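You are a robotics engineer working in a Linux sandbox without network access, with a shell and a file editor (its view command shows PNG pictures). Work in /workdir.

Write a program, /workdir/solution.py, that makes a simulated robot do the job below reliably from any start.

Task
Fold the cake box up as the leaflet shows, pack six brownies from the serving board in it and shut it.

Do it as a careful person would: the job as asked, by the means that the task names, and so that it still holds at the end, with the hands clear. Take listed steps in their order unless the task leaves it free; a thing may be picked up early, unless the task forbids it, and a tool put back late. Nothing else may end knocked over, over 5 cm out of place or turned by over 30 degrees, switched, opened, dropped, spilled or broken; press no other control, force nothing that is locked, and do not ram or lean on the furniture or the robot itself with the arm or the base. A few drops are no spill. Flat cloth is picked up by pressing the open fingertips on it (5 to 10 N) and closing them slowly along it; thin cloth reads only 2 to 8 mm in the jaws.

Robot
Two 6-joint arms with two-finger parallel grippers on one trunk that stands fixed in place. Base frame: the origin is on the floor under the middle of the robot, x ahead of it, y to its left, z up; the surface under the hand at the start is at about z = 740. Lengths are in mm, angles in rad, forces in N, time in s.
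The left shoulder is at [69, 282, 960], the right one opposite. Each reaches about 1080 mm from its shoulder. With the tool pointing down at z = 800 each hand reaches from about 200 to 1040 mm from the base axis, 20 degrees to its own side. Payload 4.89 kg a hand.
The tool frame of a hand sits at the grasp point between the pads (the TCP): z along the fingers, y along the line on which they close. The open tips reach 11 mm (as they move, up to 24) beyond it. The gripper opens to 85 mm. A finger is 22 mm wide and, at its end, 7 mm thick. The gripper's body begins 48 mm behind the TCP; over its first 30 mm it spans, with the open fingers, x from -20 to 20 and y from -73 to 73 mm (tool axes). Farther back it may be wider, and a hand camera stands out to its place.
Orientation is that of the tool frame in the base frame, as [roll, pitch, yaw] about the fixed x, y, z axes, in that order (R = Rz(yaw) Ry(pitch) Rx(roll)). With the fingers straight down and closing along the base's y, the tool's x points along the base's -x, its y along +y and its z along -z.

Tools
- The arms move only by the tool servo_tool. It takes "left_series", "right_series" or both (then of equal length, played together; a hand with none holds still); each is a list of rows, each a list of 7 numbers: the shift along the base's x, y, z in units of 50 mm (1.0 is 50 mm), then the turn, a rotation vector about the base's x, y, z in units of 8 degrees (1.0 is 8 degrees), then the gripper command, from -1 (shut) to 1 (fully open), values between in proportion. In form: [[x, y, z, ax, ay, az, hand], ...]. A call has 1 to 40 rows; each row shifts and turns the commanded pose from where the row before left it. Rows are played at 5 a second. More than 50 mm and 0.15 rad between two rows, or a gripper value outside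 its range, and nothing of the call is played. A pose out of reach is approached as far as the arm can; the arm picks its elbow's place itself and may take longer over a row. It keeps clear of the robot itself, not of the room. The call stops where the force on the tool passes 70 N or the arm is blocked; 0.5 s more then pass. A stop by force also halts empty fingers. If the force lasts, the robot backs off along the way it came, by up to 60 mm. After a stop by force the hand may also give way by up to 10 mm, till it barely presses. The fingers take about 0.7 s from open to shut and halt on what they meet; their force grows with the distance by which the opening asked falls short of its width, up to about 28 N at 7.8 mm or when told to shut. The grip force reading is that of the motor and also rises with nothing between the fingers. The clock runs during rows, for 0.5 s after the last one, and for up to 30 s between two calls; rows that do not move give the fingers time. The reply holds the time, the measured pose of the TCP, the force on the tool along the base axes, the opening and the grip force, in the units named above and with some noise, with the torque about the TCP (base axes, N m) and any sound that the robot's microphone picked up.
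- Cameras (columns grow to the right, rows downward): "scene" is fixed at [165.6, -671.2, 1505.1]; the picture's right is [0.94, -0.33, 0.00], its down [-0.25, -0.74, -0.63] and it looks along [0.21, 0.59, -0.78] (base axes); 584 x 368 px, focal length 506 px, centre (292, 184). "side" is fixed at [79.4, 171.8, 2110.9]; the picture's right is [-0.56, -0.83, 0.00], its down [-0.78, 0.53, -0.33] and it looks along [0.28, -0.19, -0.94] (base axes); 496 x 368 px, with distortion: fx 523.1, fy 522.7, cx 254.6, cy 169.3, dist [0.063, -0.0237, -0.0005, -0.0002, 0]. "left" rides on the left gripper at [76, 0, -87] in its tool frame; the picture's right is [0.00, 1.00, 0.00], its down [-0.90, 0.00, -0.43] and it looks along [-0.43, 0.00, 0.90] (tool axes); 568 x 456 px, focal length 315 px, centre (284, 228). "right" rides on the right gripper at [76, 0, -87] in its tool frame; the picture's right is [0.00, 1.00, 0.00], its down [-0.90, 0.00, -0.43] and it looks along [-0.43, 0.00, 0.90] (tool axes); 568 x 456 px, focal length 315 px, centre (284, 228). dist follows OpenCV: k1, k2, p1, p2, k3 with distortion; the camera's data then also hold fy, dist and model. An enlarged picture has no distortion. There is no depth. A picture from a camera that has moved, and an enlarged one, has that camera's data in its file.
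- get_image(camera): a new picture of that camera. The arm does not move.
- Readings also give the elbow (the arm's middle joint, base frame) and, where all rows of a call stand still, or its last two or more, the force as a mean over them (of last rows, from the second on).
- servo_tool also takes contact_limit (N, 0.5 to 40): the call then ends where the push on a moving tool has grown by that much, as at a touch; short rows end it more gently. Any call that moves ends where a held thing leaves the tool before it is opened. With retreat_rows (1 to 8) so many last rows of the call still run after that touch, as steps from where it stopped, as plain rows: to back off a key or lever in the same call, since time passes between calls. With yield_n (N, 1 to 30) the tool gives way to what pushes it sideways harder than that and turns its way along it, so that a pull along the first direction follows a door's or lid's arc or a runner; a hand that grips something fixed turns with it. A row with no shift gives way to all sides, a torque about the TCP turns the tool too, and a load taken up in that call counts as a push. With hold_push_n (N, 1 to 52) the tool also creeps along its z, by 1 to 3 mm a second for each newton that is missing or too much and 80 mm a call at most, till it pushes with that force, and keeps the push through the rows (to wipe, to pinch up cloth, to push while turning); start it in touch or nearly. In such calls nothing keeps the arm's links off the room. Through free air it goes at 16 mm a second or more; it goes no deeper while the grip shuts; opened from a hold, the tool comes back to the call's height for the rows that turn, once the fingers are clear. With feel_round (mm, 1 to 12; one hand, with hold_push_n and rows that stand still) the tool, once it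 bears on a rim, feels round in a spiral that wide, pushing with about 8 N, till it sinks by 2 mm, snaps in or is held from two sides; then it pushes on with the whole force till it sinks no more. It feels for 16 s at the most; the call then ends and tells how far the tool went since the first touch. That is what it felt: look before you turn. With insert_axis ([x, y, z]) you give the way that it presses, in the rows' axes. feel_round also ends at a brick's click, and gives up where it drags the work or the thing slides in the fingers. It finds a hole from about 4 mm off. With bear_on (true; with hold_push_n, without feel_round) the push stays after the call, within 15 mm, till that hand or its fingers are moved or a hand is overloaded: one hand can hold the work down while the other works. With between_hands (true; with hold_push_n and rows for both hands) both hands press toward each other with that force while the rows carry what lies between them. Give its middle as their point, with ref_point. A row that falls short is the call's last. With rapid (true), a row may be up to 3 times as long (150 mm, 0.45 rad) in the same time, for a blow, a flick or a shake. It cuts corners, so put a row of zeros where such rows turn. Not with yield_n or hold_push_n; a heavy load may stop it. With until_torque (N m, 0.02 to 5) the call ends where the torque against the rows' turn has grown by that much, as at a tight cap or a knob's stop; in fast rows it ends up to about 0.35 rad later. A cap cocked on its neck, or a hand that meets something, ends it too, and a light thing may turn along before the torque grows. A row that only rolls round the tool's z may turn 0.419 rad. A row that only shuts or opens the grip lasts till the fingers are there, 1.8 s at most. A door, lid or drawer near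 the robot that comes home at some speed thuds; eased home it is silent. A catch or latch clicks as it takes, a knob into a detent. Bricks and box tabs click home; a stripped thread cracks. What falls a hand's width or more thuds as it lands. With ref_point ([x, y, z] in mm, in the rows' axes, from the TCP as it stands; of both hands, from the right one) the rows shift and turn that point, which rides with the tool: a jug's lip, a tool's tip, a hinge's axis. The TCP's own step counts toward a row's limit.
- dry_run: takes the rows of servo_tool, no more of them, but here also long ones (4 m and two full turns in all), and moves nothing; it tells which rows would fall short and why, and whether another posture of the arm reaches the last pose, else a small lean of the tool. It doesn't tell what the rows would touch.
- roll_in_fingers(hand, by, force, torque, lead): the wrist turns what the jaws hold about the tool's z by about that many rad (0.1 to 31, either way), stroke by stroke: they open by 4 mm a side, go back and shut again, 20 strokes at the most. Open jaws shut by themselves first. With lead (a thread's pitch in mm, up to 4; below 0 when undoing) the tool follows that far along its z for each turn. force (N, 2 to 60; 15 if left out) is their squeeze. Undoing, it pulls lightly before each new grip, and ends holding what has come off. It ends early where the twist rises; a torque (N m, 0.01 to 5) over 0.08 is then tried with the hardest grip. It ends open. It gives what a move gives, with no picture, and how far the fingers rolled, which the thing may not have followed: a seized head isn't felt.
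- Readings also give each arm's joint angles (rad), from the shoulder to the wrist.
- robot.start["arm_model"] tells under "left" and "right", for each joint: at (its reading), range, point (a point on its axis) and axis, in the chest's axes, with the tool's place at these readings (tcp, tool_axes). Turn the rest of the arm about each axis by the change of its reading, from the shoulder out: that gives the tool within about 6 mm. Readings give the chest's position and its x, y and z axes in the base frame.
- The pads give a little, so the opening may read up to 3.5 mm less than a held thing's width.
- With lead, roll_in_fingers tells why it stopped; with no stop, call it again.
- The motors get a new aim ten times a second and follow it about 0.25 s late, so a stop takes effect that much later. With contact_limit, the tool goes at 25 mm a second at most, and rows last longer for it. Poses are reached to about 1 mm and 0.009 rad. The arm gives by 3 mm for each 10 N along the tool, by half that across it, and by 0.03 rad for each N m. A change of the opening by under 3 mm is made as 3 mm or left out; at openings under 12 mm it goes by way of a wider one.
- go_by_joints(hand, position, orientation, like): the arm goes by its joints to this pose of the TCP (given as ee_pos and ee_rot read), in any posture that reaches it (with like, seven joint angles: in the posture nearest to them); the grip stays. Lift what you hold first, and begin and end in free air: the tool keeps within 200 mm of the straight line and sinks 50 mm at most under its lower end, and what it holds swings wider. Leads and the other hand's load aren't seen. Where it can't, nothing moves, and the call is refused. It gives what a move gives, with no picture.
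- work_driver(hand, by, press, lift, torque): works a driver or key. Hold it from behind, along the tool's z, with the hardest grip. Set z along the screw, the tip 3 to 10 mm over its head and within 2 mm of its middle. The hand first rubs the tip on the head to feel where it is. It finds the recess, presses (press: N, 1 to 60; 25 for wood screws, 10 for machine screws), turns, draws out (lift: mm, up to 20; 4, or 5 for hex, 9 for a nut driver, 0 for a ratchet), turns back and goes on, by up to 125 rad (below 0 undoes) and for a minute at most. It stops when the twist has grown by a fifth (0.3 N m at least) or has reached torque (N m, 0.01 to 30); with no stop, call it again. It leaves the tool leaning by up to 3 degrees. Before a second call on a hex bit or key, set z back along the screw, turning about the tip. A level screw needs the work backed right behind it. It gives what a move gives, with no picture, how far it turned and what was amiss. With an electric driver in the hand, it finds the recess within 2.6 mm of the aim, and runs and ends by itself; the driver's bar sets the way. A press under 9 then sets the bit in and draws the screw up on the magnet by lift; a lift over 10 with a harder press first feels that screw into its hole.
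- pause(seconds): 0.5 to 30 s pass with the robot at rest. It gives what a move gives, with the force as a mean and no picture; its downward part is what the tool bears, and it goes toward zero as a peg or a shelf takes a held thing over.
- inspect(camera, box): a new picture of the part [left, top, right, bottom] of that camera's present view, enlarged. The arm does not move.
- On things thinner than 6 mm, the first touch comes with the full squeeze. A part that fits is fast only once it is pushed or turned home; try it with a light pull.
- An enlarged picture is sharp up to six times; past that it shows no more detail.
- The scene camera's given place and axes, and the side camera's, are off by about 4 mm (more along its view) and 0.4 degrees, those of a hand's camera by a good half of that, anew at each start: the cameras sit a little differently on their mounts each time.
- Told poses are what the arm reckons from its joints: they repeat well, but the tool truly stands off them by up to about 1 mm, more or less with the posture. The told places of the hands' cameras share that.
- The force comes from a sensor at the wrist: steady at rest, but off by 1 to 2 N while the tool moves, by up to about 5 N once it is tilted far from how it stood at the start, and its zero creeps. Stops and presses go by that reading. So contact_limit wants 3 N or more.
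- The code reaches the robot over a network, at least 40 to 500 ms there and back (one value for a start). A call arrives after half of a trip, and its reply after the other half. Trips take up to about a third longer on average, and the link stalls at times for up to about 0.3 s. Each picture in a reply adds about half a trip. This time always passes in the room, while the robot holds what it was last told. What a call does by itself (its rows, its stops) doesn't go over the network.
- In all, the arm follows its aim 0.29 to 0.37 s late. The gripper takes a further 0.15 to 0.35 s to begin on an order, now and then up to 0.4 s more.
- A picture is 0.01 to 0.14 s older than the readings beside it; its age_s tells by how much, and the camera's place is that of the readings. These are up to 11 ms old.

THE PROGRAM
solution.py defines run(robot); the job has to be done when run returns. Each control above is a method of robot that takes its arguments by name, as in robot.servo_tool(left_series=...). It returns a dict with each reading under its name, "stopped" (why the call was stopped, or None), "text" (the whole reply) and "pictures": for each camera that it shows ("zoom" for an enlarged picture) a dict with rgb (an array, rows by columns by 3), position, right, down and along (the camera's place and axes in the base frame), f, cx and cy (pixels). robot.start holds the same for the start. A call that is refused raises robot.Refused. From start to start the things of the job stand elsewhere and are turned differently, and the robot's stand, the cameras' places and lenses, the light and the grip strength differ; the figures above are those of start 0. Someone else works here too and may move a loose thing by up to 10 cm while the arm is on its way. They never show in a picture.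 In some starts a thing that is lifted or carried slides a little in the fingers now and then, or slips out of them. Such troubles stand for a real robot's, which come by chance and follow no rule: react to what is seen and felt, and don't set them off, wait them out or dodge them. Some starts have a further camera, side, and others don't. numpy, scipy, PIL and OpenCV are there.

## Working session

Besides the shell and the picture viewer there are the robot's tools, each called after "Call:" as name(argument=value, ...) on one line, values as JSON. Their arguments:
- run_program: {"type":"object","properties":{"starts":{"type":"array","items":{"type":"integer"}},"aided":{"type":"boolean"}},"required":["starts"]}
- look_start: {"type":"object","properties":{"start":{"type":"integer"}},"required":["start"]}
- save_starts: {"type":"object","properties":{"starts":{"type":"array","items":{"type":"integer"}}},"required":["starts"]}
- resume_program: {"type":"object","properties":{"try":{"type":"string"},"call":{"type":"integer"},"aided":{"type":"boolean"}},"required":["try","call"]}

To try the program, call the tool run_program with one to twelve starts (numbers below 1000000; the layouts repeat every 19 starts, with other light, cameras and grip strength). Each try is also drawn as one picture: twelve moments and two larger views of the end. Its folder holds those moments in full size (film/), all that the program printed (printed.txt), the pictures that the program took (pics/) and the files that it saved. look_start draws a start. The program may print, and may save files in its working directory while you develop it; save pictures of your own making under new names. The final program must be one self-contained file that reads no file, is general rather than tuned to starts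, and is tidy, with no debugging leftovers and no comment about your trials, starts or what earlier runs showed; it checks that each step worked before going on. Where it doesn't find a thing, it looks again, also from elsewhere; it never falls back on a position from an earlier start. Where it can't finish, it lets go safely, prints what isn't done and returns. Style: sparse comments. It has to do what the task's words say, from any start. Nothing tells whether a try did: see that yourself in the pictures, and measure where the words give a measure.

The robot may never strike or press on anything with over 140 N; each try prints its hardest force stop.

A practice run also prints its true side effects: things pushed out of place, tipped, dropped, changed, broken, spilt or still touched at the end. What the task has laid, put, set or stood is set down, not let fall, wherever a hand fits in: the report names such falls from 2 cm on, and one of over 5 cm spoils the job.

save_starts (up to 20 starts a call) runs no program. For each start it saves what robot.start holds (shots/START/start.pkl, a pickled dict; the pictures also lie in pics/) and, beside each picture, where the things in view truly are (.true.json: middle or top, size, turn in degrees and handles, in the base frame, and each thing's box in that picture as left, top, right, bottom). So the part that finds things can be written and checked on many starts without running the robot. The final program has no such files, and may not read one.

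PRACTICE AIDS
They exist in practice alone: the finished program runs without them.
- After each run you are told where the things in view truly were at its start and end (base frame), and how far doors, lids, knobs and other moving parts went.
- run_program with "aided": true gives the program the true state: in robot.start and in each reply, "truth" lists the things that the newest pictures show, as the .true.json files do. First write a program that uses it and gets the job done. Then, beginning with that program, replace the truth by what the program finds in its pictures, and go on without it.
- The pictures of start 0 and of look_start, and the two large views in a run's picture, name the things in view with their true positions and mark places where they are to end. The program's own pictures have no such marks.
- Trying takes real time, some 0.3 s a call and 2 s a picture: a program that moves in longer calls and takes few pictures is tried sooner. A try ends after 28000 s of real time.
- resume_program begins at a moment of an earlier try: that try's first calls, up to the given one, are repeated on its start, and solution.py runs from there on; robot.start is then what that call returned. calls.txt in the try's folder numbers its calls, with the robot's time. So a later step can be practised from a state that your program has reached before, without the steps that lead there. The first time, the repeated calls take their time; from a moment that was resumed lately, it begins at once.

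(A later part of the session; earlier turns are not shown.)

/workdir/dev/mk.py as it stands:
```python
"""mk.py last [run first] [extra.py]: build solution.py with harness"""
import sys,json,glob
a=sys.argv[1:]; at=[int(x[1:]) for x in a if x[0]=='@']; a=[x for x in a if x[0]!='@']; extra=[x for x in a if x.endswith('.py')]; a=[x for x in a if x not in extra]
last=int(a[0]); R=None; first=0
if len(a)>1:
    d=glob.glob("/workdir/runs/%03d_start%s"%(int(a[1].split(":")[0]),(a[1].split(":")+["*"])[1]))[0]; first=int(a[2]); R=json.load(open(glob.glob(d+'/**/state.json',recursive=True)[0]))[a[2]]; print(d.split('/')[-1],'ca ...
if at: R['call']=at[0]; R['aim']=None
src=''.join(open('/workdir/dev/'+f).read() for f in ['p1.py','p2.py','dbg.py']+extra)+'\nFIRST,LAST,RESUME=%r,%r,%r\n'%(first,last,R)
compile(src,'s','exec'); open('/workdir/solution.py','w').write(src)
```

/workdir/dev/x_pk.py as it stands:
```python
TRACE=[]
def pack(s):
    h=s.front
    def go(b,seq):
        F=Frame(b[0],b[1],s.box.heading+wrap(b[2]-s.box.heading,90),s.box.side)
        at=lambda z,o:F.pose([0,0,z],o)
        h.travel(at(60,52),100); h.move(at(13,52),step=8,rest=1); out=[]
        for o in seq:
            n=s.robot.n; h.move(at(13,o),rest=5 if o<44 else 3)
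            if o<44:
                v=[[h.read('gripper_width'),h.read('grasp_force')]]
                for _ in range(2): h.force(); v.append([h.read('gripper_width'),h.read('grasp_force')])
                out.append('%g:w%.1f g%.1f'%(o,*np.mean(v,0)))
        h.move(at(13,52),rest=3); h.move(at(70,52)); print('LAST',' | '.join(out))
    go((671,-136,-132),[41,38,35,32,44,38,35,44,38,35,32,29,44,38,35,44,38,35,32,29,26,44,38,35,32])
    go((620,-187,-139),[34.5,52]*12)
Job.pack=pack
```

```bash
cd /workdir/dev; wc -l p1.py p2.py dbg.py mk.py x_pk.py; cat p1.py
```

```text
  492 p1.py
  595 p2.py
   60 dbg.py
    9 mk.py
   17 x_pk.py
 1173 total
"""Fold the cake box as its leaflet shows, pack six brownies in it and shut it.

One hand holds the card down while the other folds. Card springs back, so each crease is
bent well past the angle at which it is to rest. Lengths are in mm, angles in degrees.
"""
import re
from contextlib import suppress

import cv2
import numpy as np
from scipy.optimize import least_squares
from scipy.spatial.transform import Rotation

TABLE = 740.0
NEAR, BACK, UP = np.eye(3)

# The blank in its own frame: x across, y toward the lid, z up from the table.
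CARD = 3.0
SIDE_HINGE, SIDE_WIDTH = 81.3, 39.7
EAR_HINGE = 83.0
FRONT_HINGE, BACK_HINGE, WALL = -86.5, 86.6, 39.0
WING_HINGE, WING_WIDTH = 77.0, 31.5
LID_LENGTH, FLAP_WIDTH = 163.2, 30.2
FLAP_HINGE = BACK_HINGE + WALL + LID_LENGTH

BROWNIE, BROWNIE_HEIGHT = 38.0, 22.0
BOARD_LENGTH, BOARD_WIDTH, BOARD_HEIGHT = 440.0, 75.0, 8.0

# Half the breadth of a fingertip, measured across the line on which the fingers close.
FINGER = 11.0


class Stuck(Exception):
    """A step did not work out."""


def sin(angle):
    return np.sin(np.radians(angle))


def cos(angle):
    return np.cos(np.radians(angle))


def polar(radius, angle):
    return radius * np.array([cos(angle), sin(angle)])


def bearing(vector):
    return np.degrees(np.arctan2(vector[1], vector[0]))


def wrap(angle, period=360):
    return (angle + period / 2) % period - period / 2


def unit(vector):
    return np.asarray(vector, float) / np.linalg.norm(vector)


def rotation(vector):
    return Rotation.from_rotvec(vector).as_matrix()


def tip_reach(opening):
    return np.interp(opening, [0, 20, 45, 65, 85], [23.7, 23.5, 21.5, 17.5, 11.0])


def tip_of(pose):
    return pose[0] + pose[1][:, 2] * tip_reach(pose[2])


def raised(pose, height):
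    return pose[0] + UP * height, *pose[1:]


class Frame:
    """A frame on the table whose y points along `heading`; `side` = -1 mirrors its x."""

    def __init__(self, x, y, heading, side=1):
        self.origin, self.heading, self.side = np.array([x, y, TABLE]), heading, side
        self.axes = np.array([[side * sin(heading), cos(heading), 0],
                              [-side * cos(heading), sin(heading), 0], [0, 0, 1]])

    def shifted(self, dx, dy, turn=0):
        return Frame(*self.to_base([dx, dy, 0])[:2], self.heading + turn, self.side)

    def to_base(self, points):
        return np.asarray(points, float) @ self.axes.T + self.origin

    def from_base(self, points):
        return (np.asarray(points, float) - self.origin) @ self.axes

    def patch(self, xs, ys, z):
        """A level grid of points in the base frame, with one row for each y."""
        return self.to_base(np.dstack([*np.meshgrid(xs, ys), np.full((len(ys), len(xs)), z)]))

    def pose(self, at, opening=0, lean=0, toward=BACK, camera=NEAR):
        """The hand with the middle of its fingertips at `at`, leaning to the side `toward`."""
        z = self.axes @ (-unit(toward) * sin(lean) - UP * cos(lean))
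        y = unit(np.cross(z, self.axes @ camera))
        return self.to_base(at) - z * tip_reach(opening), np.c_[np.cross(y, z), y, z], opening

    def jaws(self, one, other):
        """The hand with the inner corners of its fingertips at two points (y, z)."""
        front, back = sorted((np.array(one, float), np.array(other, float)), key=lambda p: p[0])
        return self.pose([0, *(front + back) / 2], np.linalg.norm(back - front), -bearing(back - front))


# ---------------------------------------------------------------- arms


class Arm:
    """Kinematics and rough shape of one arm."""

    JOINTS = [0, 1, 3, 4, 5, 6]

    def __init__(self, model, chest):
        self.zero, self.limits, self.points, self.axes = (
            np.array(model[key], float)[self.JOINTS] for key in ("at", "range", "point", "axis"))
        self.points += chest
        self.limits[2, 0] += 0.25  # short of a straight elbow
        self.axes /= np.linalg.norm(self.axes, axis=1, keepdims=True)
        self.tcp = np.add(model["tcp"], chest)
        self.tool = Rotation.from_matrix(np.transpose(model["tool_axes"])).as_matrix()

    def forward(self, joints):
        turned, shift, points, axes = np.eye(3), np.zeros(3), [], []
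        for point, axis, turn in zip(self.points, self.axes,
                                     rotation(self.axes * (joints - self.zero)[:, None])):
            points.append(turned @ point + shift)
            axes.append(turned @ axis)
            shift, turned = shift + turned @ (point - turn @ point), turned @ turn
        return turned @ self.tcp + shift, turned @ self.tool, np.array(points), np.array(axes)

    def inverse(self, joints, pose):
        """Joints for the pose, near the given ones, and their margin (rad; below 0: no reach)."""
        for _ in range(30):
            tcp, tool, points, axes = self.forward(joints)
            error = np.r_[pose[0] - tcp, 300 * Rotation.from_matrix(pose[1] @ tool.T).as_rotvec()]
            if np.linalg.norm(error) < 0.5:
                break
            jacobian = np.r_[np.cross(axes, tcp - points).T, 300 * axes.T]
            step = jacobian.T @ np.linalg.solve(jacobian @ jacobian.T + 25 * np.eye(6), error)
            joints = joints + step * min(1, 0.3 / np.abs(step).max())
        else:
            return joints, -1.0
        wrist_radius = np.linalg.norm((points[4] - points[0])[:2])
        return joints, min(*(joints - self.limits[:, 0]), *(self.limits[:, 1] - joints),
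                           abs(np.sin(joints[4])), (wrist_radius - 160) / 150)

    def capsules(self, joints, opening):
        tcp, tool, points, axes = self.forward(joints)
        tip, y, spread = tip_reach(opening), opening / 2, opening / 85
        hand = [((0, 0, -80), (0, 0, -270), 42), ((40, 0, -120), (80, 0, -100), 25),
                ((-43, 0, -92), (-43, 0, -110), 22)]
        for s in (-1, 1):
            hand += [((0, s * (y + 3), tip - 8), (0, s * (y + 5), tip - 42), 12),
                     ((0, s * (y + 5), tip - 45), (0, s * 20, -70), 19),
                     ((0, s * (y + 18), tip - 52), (0, s * (53 + 12 * spread), -62 - 22 * spread), 17)]
        out = axes[1] * np.sign(axes[1] @ (points[1] - points[0]))
        elbow = points[2] + out * ((points[1] - points[2]) @ out)
        down = axes[4] * np.sign(axes[4] @ (tcp - points[4]))
        links = [(points[4] - 15 * down, points[4] + 100 * down), (points[4], points[3] - 15 * out),
                 (points[3], points[2]), (points[2], elbow + 15 * out), (elbow, points[1])]
        return (np.r_[np.array([part[:2] for part in hand]) @ tool.T + tcp, links],
                np.r_[[part[2] for part in hand], 45, 45, 45, 62, 60])


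def clearance(one, other):
    """The smallest gap between two sets of capsules."""
    u, v = np.diff(one[0], axis=1), np.diff(other[0], axis=1).transpose(1, 0, 2)
    w = one[0][:, None, 0] - other[0][None, :, 0]
    uu, vv, uv, uw, vw = ((a * b).sum(-1) for a, b in ((u, u), (v, v), (u, v), (u, w), (v, w)))
    s = np.clip((uv * vw - uw * vv) / np.maximum(uu * vv - uv * uv, 1e-6), 0, 1)
    t = np.clip((uv * s + vw) / vv, 0, 1)
    s = np.clip((uv * t - uw) / uu, 0, 1)
    gap = np.linalg.norm(w + u * s[..., None] - v * t[..., None], axis=-1)
    return (gap - one[1][:, None] - other[1]).min()


class Hand:
    """One hand, moved through poses (TCP, tool axes, opening)."""

    def __init__(self, robot, name, readings):
        self.robot, self.name, self.readings = robot, name, readings
        self.arm = Arm(readings["arm_model"][name], readings["chest position"])
        self.aim = (*self.measured(), self.read("gripper_width").clip(0, 85))
        self.other, self.clicks, self.camera_error = None, 0, np.zeros(6)

    def read(self, key):
        return np.array(self.readings[f"{self.name}_{key}"], float)

    def measured(self):
        return self.read("ee_pos"), Rotation.from_euler("xyz", self.read("ee_rot")).as_matrix()

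    def joints(self):
        return self.read("joint angles")[Arm.JOINTS]

    def tip(self):
        return tip_of((*self.measured(), self.aim[2]))

    def force(self):
        self.readings.update(self.robot.pause(seconds=0.6))
        return self.read("mean force")

    def view(self):
        picture = self.robot.get_image(camera=self.name)["pictures"][self.name]
        return View(picture, self.camera_error)

    def offset(self, shift, opening=None):
        return self.aim[0] + shift, self.aim[1], self.aim[2] if opening is None else opening

    def path(self, poses, step):
        path = [self.aim]
        for tcp, tool, opening in poses:
            tcp0, tool0, opening0 = path[-1]
            turn = Rotation.from_matrix(tool @ tool0.T).as_rotvec()
            count = int(np.ceil(max(np.linalg.norm(tcp - tcp0) / step, np.linalg.norm(turn) / 0.13, 0.5)))
            path += [(tcp0 + k * (tcp - tcp0), rotation(k * turn) @ tool0, opening0 + k * (opening - opening0))
                     for k in np.arange(1, count + 1) / count]
        return path[1:]

    def postures(self, path):
        joints = self.joints()
        for pose in path:
            joints, margin = self.arm.inverse(joints, pose)
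            yield margin, self.arm.capsules(joints, pose[2])

    def ease(self, poses, other=None):
        """How well the arm goes through the poses, with the other hand where it is or at `other`.

        Below 0 it meets a joint's limit or the other arm; at 1 it has room to spare.
        """
        *_, (limit, obstacle) = self.other.postures(self.other.path([other or self.other.aim], 60))
        postures = list(self.postures(self.path(poses, 40)))
        if other:
            postures = postures[len(self.path(poses[:1], 40)) - 1:]
        return min(1, limit / 0.4 if other else 1,
                   *(min(margin / 0.4, clearance(shape, obstacle) / 20) for margin, shape in postures))

    def move(self, *poses, **options):
        if self.ease(poses) < 0:
            raise Stuck(f"the {self.name} arm has no room for a move")
        return self.play(*poses, **options)

    def play(self, *poses, step=40, rest=0, **options):
        """Go through the poses, `step` mm a row. Tells whether a touch ended the move."""
        path = self.path(poses, step)
        path += path[-1:] * rest
        while path:
            rows = [[*(b[0] - a[0]) / 50, *Rotation.from_matrix(b[1] @ a[1].T).as_rotvec(degrees=True) / 8,
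                     np.clip(b[2] / 42.5 - 1, -1, 1)] for a, b in zip([self.aim] + path, path[:40])]
            reply = self.robot.servo_tool(**{self.name + "_series": np.array(rows).tolist()}, **options)
            self.readings.update(reply)
            self.clicks += "".join(re.findall(r"heard:.*", reply["text"])).count("click")
            if not reply["stopped"]:
                self.aim, path = path[len(rows) - 1], path[len(rows):]
                continue
            row = re.search(r"row (\d+)", reply["stopped"])
            done = min(int(row[1]), len(rows)) if row else len(rows)
            self.aim = (*self.measured(), path[done - 1][2])
            if "left the tool" in reply["stopped"]:
                path = self.path(path[done:], max(step, 5))
            elif "contact_limit" in options:
                return True
            else:
                raise Stuck(f"the {self.name} hand was stopped: {reply['stopped']}")
        return False

    def touch(self, pose):
        return self.move(pose, step=1.5, contact_limit=3)

    def press(self, force):
        self.move(self.aim, rest=5, hold_push_n=force, bear_on=True, insert_axis=[0, 0, -1])
        self.aim = (*self.measured(), self.aim[2])

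    def let_go(self, shift=(0, 0, 0), step=8):
        """End a press. Its aim lay deeper than the hand, so the aim is taken anew in free air."""
        self.move(self.offset(UP * 30), self.offset(UP * 36 + shift), step=step, rest=3)
        self.aim = (*self.measured(), self.aim[2])

    def withdraw(self):
        """Set down a brownie, if one is held, let go and rise."""
        self.aim = (*self.measured(), self.aim[2])
        if 24 < self.aim[2] < 35 and self.read("grasp_force") > 0.6:
            self.play(self.offset(UP * (TABLE + 3 - self.tip()[2])), step=3, contact_limit=4)
        self.play(self.offset(0, min(85, self.aim[2] + 12)), rest=3)
        self.play(self.offset(UP * max(0, TABLE + 220 - self.tip()[2])), step=10)

    def travel(self, pose, height=70):
        """Go to a pose, round the other hand and with the fingertips at least `height` up on the way."""
        ends = [raised(end, max(0, TABLE + height - tip_of(end)[2])) for end in (self.aim, pose)]
        ways = [[*ends, pose]]
        if self.ease(ways[0]) < 0.6:
            away = unit(((ends[0][0] + ends[1][0]) / 2 - self.other.aim[0]) * (1, 1, 0))
            ways += [[ends[0], *((end[0] + shift, *end[1:]) for end in ends), ends[1], pose]
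                     for shift in (away * 50, away * 100)]
        self.move(*max(ways, key=lambda way: self.ease(way) - len(way) / 50), rest=1)


# ---------------------------------------------------------------- vision


class View:
    """A picture and its camera; `error` shifts and turns the camera in its own axes."""

    def __init__(self, picture, error=np.zeros(6)):
        self.picture = picture
        self.place(error)
        self.rgb = np.asarray(picture["rgb"], np.float32) + 2
        smooth = np.log(cv2.GaussianBlur(self.rgb, (0, 0), 1.0))
        self.hue, self.light = smooth[..., 2] - smooth[..., 0], smooth[..., 1]
        self.green = self.light - (smooth[..., 0] + smooth[..., 2]) / 2
        lit = self.light > np.percentile(self.light, 80) - 0.6
        hues = self.hue[lit]
        self.wood_hue = np.percentile(hues[hues < np.percentile(hues, 4) + 0.22], 40) + 0.02
        wood = lit & (self.hue < self.wood_hue + 0.08)
        self.wood_light, self.wood_green = np.median(self.light[wood]), np.median(self.green[wood])

    def place(self, error):
        told = np.transpose([self.picture[key] for key in ("right", "down", "along")])
        self.origin = self.picture["position"] + told @ error[:3]
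        self.axes = told @ rotation(error[3:])

    def pixels(self, points):
        local = (points - self.origin) @ self.axes
        return (self.picture["f"] * local[..., :2] / np.maximum(local[..., 2:], 1)
                + [self.picture["cx"] - 0.5, self.picture["cy"] - 0.5])

    def points(self, pixels, z):
        """Where the pixels' rays meet the level z."""
        flat = (pixels - np.array([self.picture["cx"] - 0.5, self.picture["cy"] - 0.5])) / self.picture["f"]
        rays = flat @ self.axes[:, :2].T + self.axes[:, 2]
        return self.origin + rays * ((z - self.origin[2]) / rays[..., 2])[..., None]

    def sample(self, image, points):
        pixels = self.pixels(points).astype(np.float32)
        return cv2.remap(image, pixels[..., 0], pixels[..., 1], cv2.INTER_LINEAR, borderValue=[np.nan] * 4)

    def card_map(self):
        """1 on card, which is paler in hue than the wood, 0 on wood, NaN where it is dark."""
        card = np.clip((self.hue - self.wood_hue) / 0.26, 0, 1)
        return np.where(self.light > self.wood_light - 0.7, card, np.nan).astype(np.float32)

    def brownie_map(self):
        """Where the picture is reddish brown, like a brownie's top."""
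        return ((self.light < self.wood_light - 0.15) & (self.hue < self.wood_hue + 0.33)
                & (self.green < self.wood_green - 0.065))


def outline(*corners, z=CARD, sides=(1, -1)):
    """Points and outward normals along a line that has the card on its left, and its mirror image."""
    rows = []
    for a, b in zip(np.array(corners, float), np.array(corners[1:], float)):
        along, length = unit(b - a), np.linalg.norm(b - a)
        for t in np.arange(2 + (length - 4) % 4 / 2, length - 1.9, 4):
            x, y = a + along * t
            rows += [(s * x, y, z, s * along[1], -along[0], 0) for s in sides]
    return np.array(rows)


def side_outline(s):
    return outline((84.7, -133.5), (109, -133.5), (119.5, -113.5), (119.5, -83), (121, -83), (121, 83),
                   (119.5, 83), (119.5, 108), (109, 128), (84.7, 128), sides=[s])


def wing_outline(s):
    return outline((85, 133.1), (93, 139.6), (101, 149.6), (108.5, 163.6), (108.5, 270), (77, 282), sides=[s])


FRONT = outline((0, -169.5), (28, -169.5), (31, -172.5), (59, -172.5), (62, -169.5), (76.5, -169.5),
                (79.5, -132.3))
FRONT_WALL = outline((83.5, -125.5), (83.5, -96))
SLOTS = np.r_[outline((27, -77.3), (63.5, -77.3)), outline((63.5, -81.7), (27, -81.7))]
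BACK_WALL = outline((83, 96), (83, 125.6))
FLAP = outline((72, 288.8), (61, 319), (0, 319))
LID = np.r_[wing_outline(1), wing_outline(-1), FLAP]
BLANK = np.r_[FRONT, side_outline(1), side_outline(-1), LID]
RIM = outline((0, -88), (80.9, -88), (80.9, 80), z=41.5)


def search(views, edges, frame, radius, turns):
    """The frame, within `radius` of the given one, in which level edges match the pictures best."""
    cell, middle = 4.0, edges[:, :3].mean(0)
    arm = int(np.linalg.norm(edges[:, :3] - middle, axis=1).max() / cell) + 5
    half = int(radius / cell) + arm
    centre = frame.to_base(middle)
    grid = centre + cell * np.dstack([*np.mgrid[-half:half + 1, -half:half + 1], np.zeros((2 * half + 1,) * 2)])
    maps = np.array([view.sample(view.card_map(), grid) for view in views]) - 0.5
    card = (np.nansum(maps, 0) / np.maximum(np.isfinite(maps).sum(0), 1)).astype(np.float32)
    best = (-1, frame)
    for turn in turns:
        axes = frame.shifted(0, 0, turn).axes
        kernel = np.zeros((2 * arm + 1,) * 2, np.float32)
        for out in (-11, -5, 5, 11):
            cells = np.rint((edges[:, :3] + out * edges[:, 3:] - middle) @ axes.T / cell).astype(int) + arm
            np.add.at(kernel, (cells[:, 0], cells[:, 1]), -np.sign(out) / (2 * len(edges)))
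        score = cv2.filter2D(card, -1, kernel)[arm:-arm, arm:-arm]
        if score.max() > best[0]:
            found = grid[arm:-arm, arm:-arm][np.unravel_index(score.argmax(), score.shape)] - axes @ middle
            best = (score.max(), Frame(*found[:2], frame.heading + turn, frame.side))
    return best


def find_edges(view, frame, edges, reach):
    """Which edge points show a step from card to wood within `reach`, and at which pixels."""
    offsets = np.arange(-reach - 2, reach + 2.1, 0.5)
    points, normals = frame.to_base(edges[:, :3]), edges[:, 3:] @ frame.axes.T
    lines = points[:, None] + normals[:, None] * offsets[:, None]
    rgb = np.mean([view.sample(view.rgb, lines + t * np.cross(UP, normals)[:, None])
                   for t in (-1.5, -0.5, 0.5, 1.5)], 0)
    red = rgb[..., 0]
    pale = (rgb[..., 2] * np.exp(-view.wood_hue) - red) / 0.33
    inside = sum(pale[:, k:k - 8] for k in range(4)) / 4
    outside = sum(pale[:, k + 5:pale.shape[1] + k - 3] for k in range(4)) / 4
    level = red[:, 1:-7]
    plausible = ((inside > 0.55 * level) & (inside < 1.6 * level) & (outside < 0.5 * level)
                 & (red[:, 7:-1] > 0.25 * level) & (level > 0.55 * np.exp(view.wood_light)))
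    step = np.nan_to_num(inside - outside)
    peak = np.where(plausible, step, 0).argmax(1).clip(1, step.shape[1] - 2)
    rows = np.arange(len(edges))
    before, top, after = (step[rows, peak + k] for k in (-1, 0, 1))
    found = plausible[rows, peak] & (top > 0.45 * level[rows, peak]) & (top >= np.maximum(before, after))
    at = offsets[peak + 4] + 0.25 * (after - before) / np.maximum(2 * top - before - after, 1e-3)
    return found, view.pixels(points + normals * at[:, None])[found]


def fit(views, frame, edges, calibrate=False):
    """Refine a frame on the edges in the views of one camera, with that camera's error if asked.

    Returns the frame, the error and which edge points were seen in their place.
    """
    error = np.zeros(6 if calibrate else 0)
    spread = np.array([100, 100, 100, 3, 3, 8, 0.005, 0.005, 0.005])[:3 + len(error)]

    def misfit(values, matches, slack):
        moved, gaps = frame.shifted(*values[:3]), []
        for view, (found, pixels) in zip(views, matches):
            if calibrate:
                view.place(values[3:])
            seen = moved.from_base(view.points(pixels, TABLE + edges[found, 2]))
            gaps.extend(((seen - edges[found, :3]) * edges[found, 3:]).sum(1))
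        return np.r_[slack * np.arctan(np.divide(gaps, slack)), 2 * values / spread]

    for reach in (14, 10, 6, 3):
        matches = [find_edges(view, frame, edges, reach) for view in views]
        values = least_squares(misfit, np.r_[0, 0, 0, error], args=(matches, reach / 2), x_scale="jac").x
        misfit(values, matches, 1)
        frame, error = frame.shifted(*values[:3]), values[3:]
    return frame, error, np.any([find_edges(view, frame, edges, 2)[0] for view in views], 0)


def firmness(edges, seen):
    """How many of the seen edge points' worth fix a frame in its worst direction."""
    points, normals = edges[seen, :3] - edges[:, :3].mean(0), edges[seen, 3:]
    rows = np.c_[normals[:, :2], np.cross(points, normals)[:, 2] / 60]
    return np.linalg.eigvalsh(rows.T @ rows)[0]


def brownie_corners(x, y, z, heading):
    """The centres of a brownie's rounded corners."""
    half = BROWNIE / 2 - 3
    return Frame(x, y, heading).to_base([(a, b, z + c) for a in (-half, half) for b in (-half, half)
                                         for c in (3, BROWNIE_HEIGHT - 3)])


def find_brownies(view, floor):
    """Frames of the brownies in a view, fitted to their outlines; `floor` gives the level under a point."""
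    tops = view.brownie_map()
    mask = (tops | (view.light < view.wood_light - 1.45)).astype(np.uint8)
    for operation in (cv2.MORPH_CLOSE, cv2.MORPH_OPEN):
        mask = cv2.morphologyEx(mask, operation, np.ones((3, 3)))
    count, labels = cv2.connectedComponents(mask)
    directions, found = polar(1, np.arange(0, 360, 10)), []
    for label in np.flatnonzero(np.bincount(labels[tops], minlength=count)[1:] > 30) + 1:
        pixels = np.argwhere(labels == label)[:, ::-1].astype(float)
        middle = view.points(pixels.mean(0), TABLE + 15)
        scale = (middle - view.origin) @ view.axes[:, 2] / view.picture["f"]
        if not (scale > 0 and 0.5 < len(pixels) * (scale / BROWNIE) ** 2 < 3):
            continue
        z, extent = floor(middle), (pixels @ directions).max(0)

        def misfit(values):
            corners = view.pixels(brownie_corners(*values[:2], z, values[2]))
            return (extent - (corners @ directions).max(0)) * scale - values[3]

        best = min((least_squares(misfit, [*middle[:2], turn, 0], loss="soft_l1") for turn in (0, 30, 60)),
                   key=lambda result: result.cost)
        if best.fun.std() < 0.8 + scale / 2 and abs(best.x[3] - 2) < 1.5 + scale:
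            found.append(Frame(*best.x[:3]))
    return found
```

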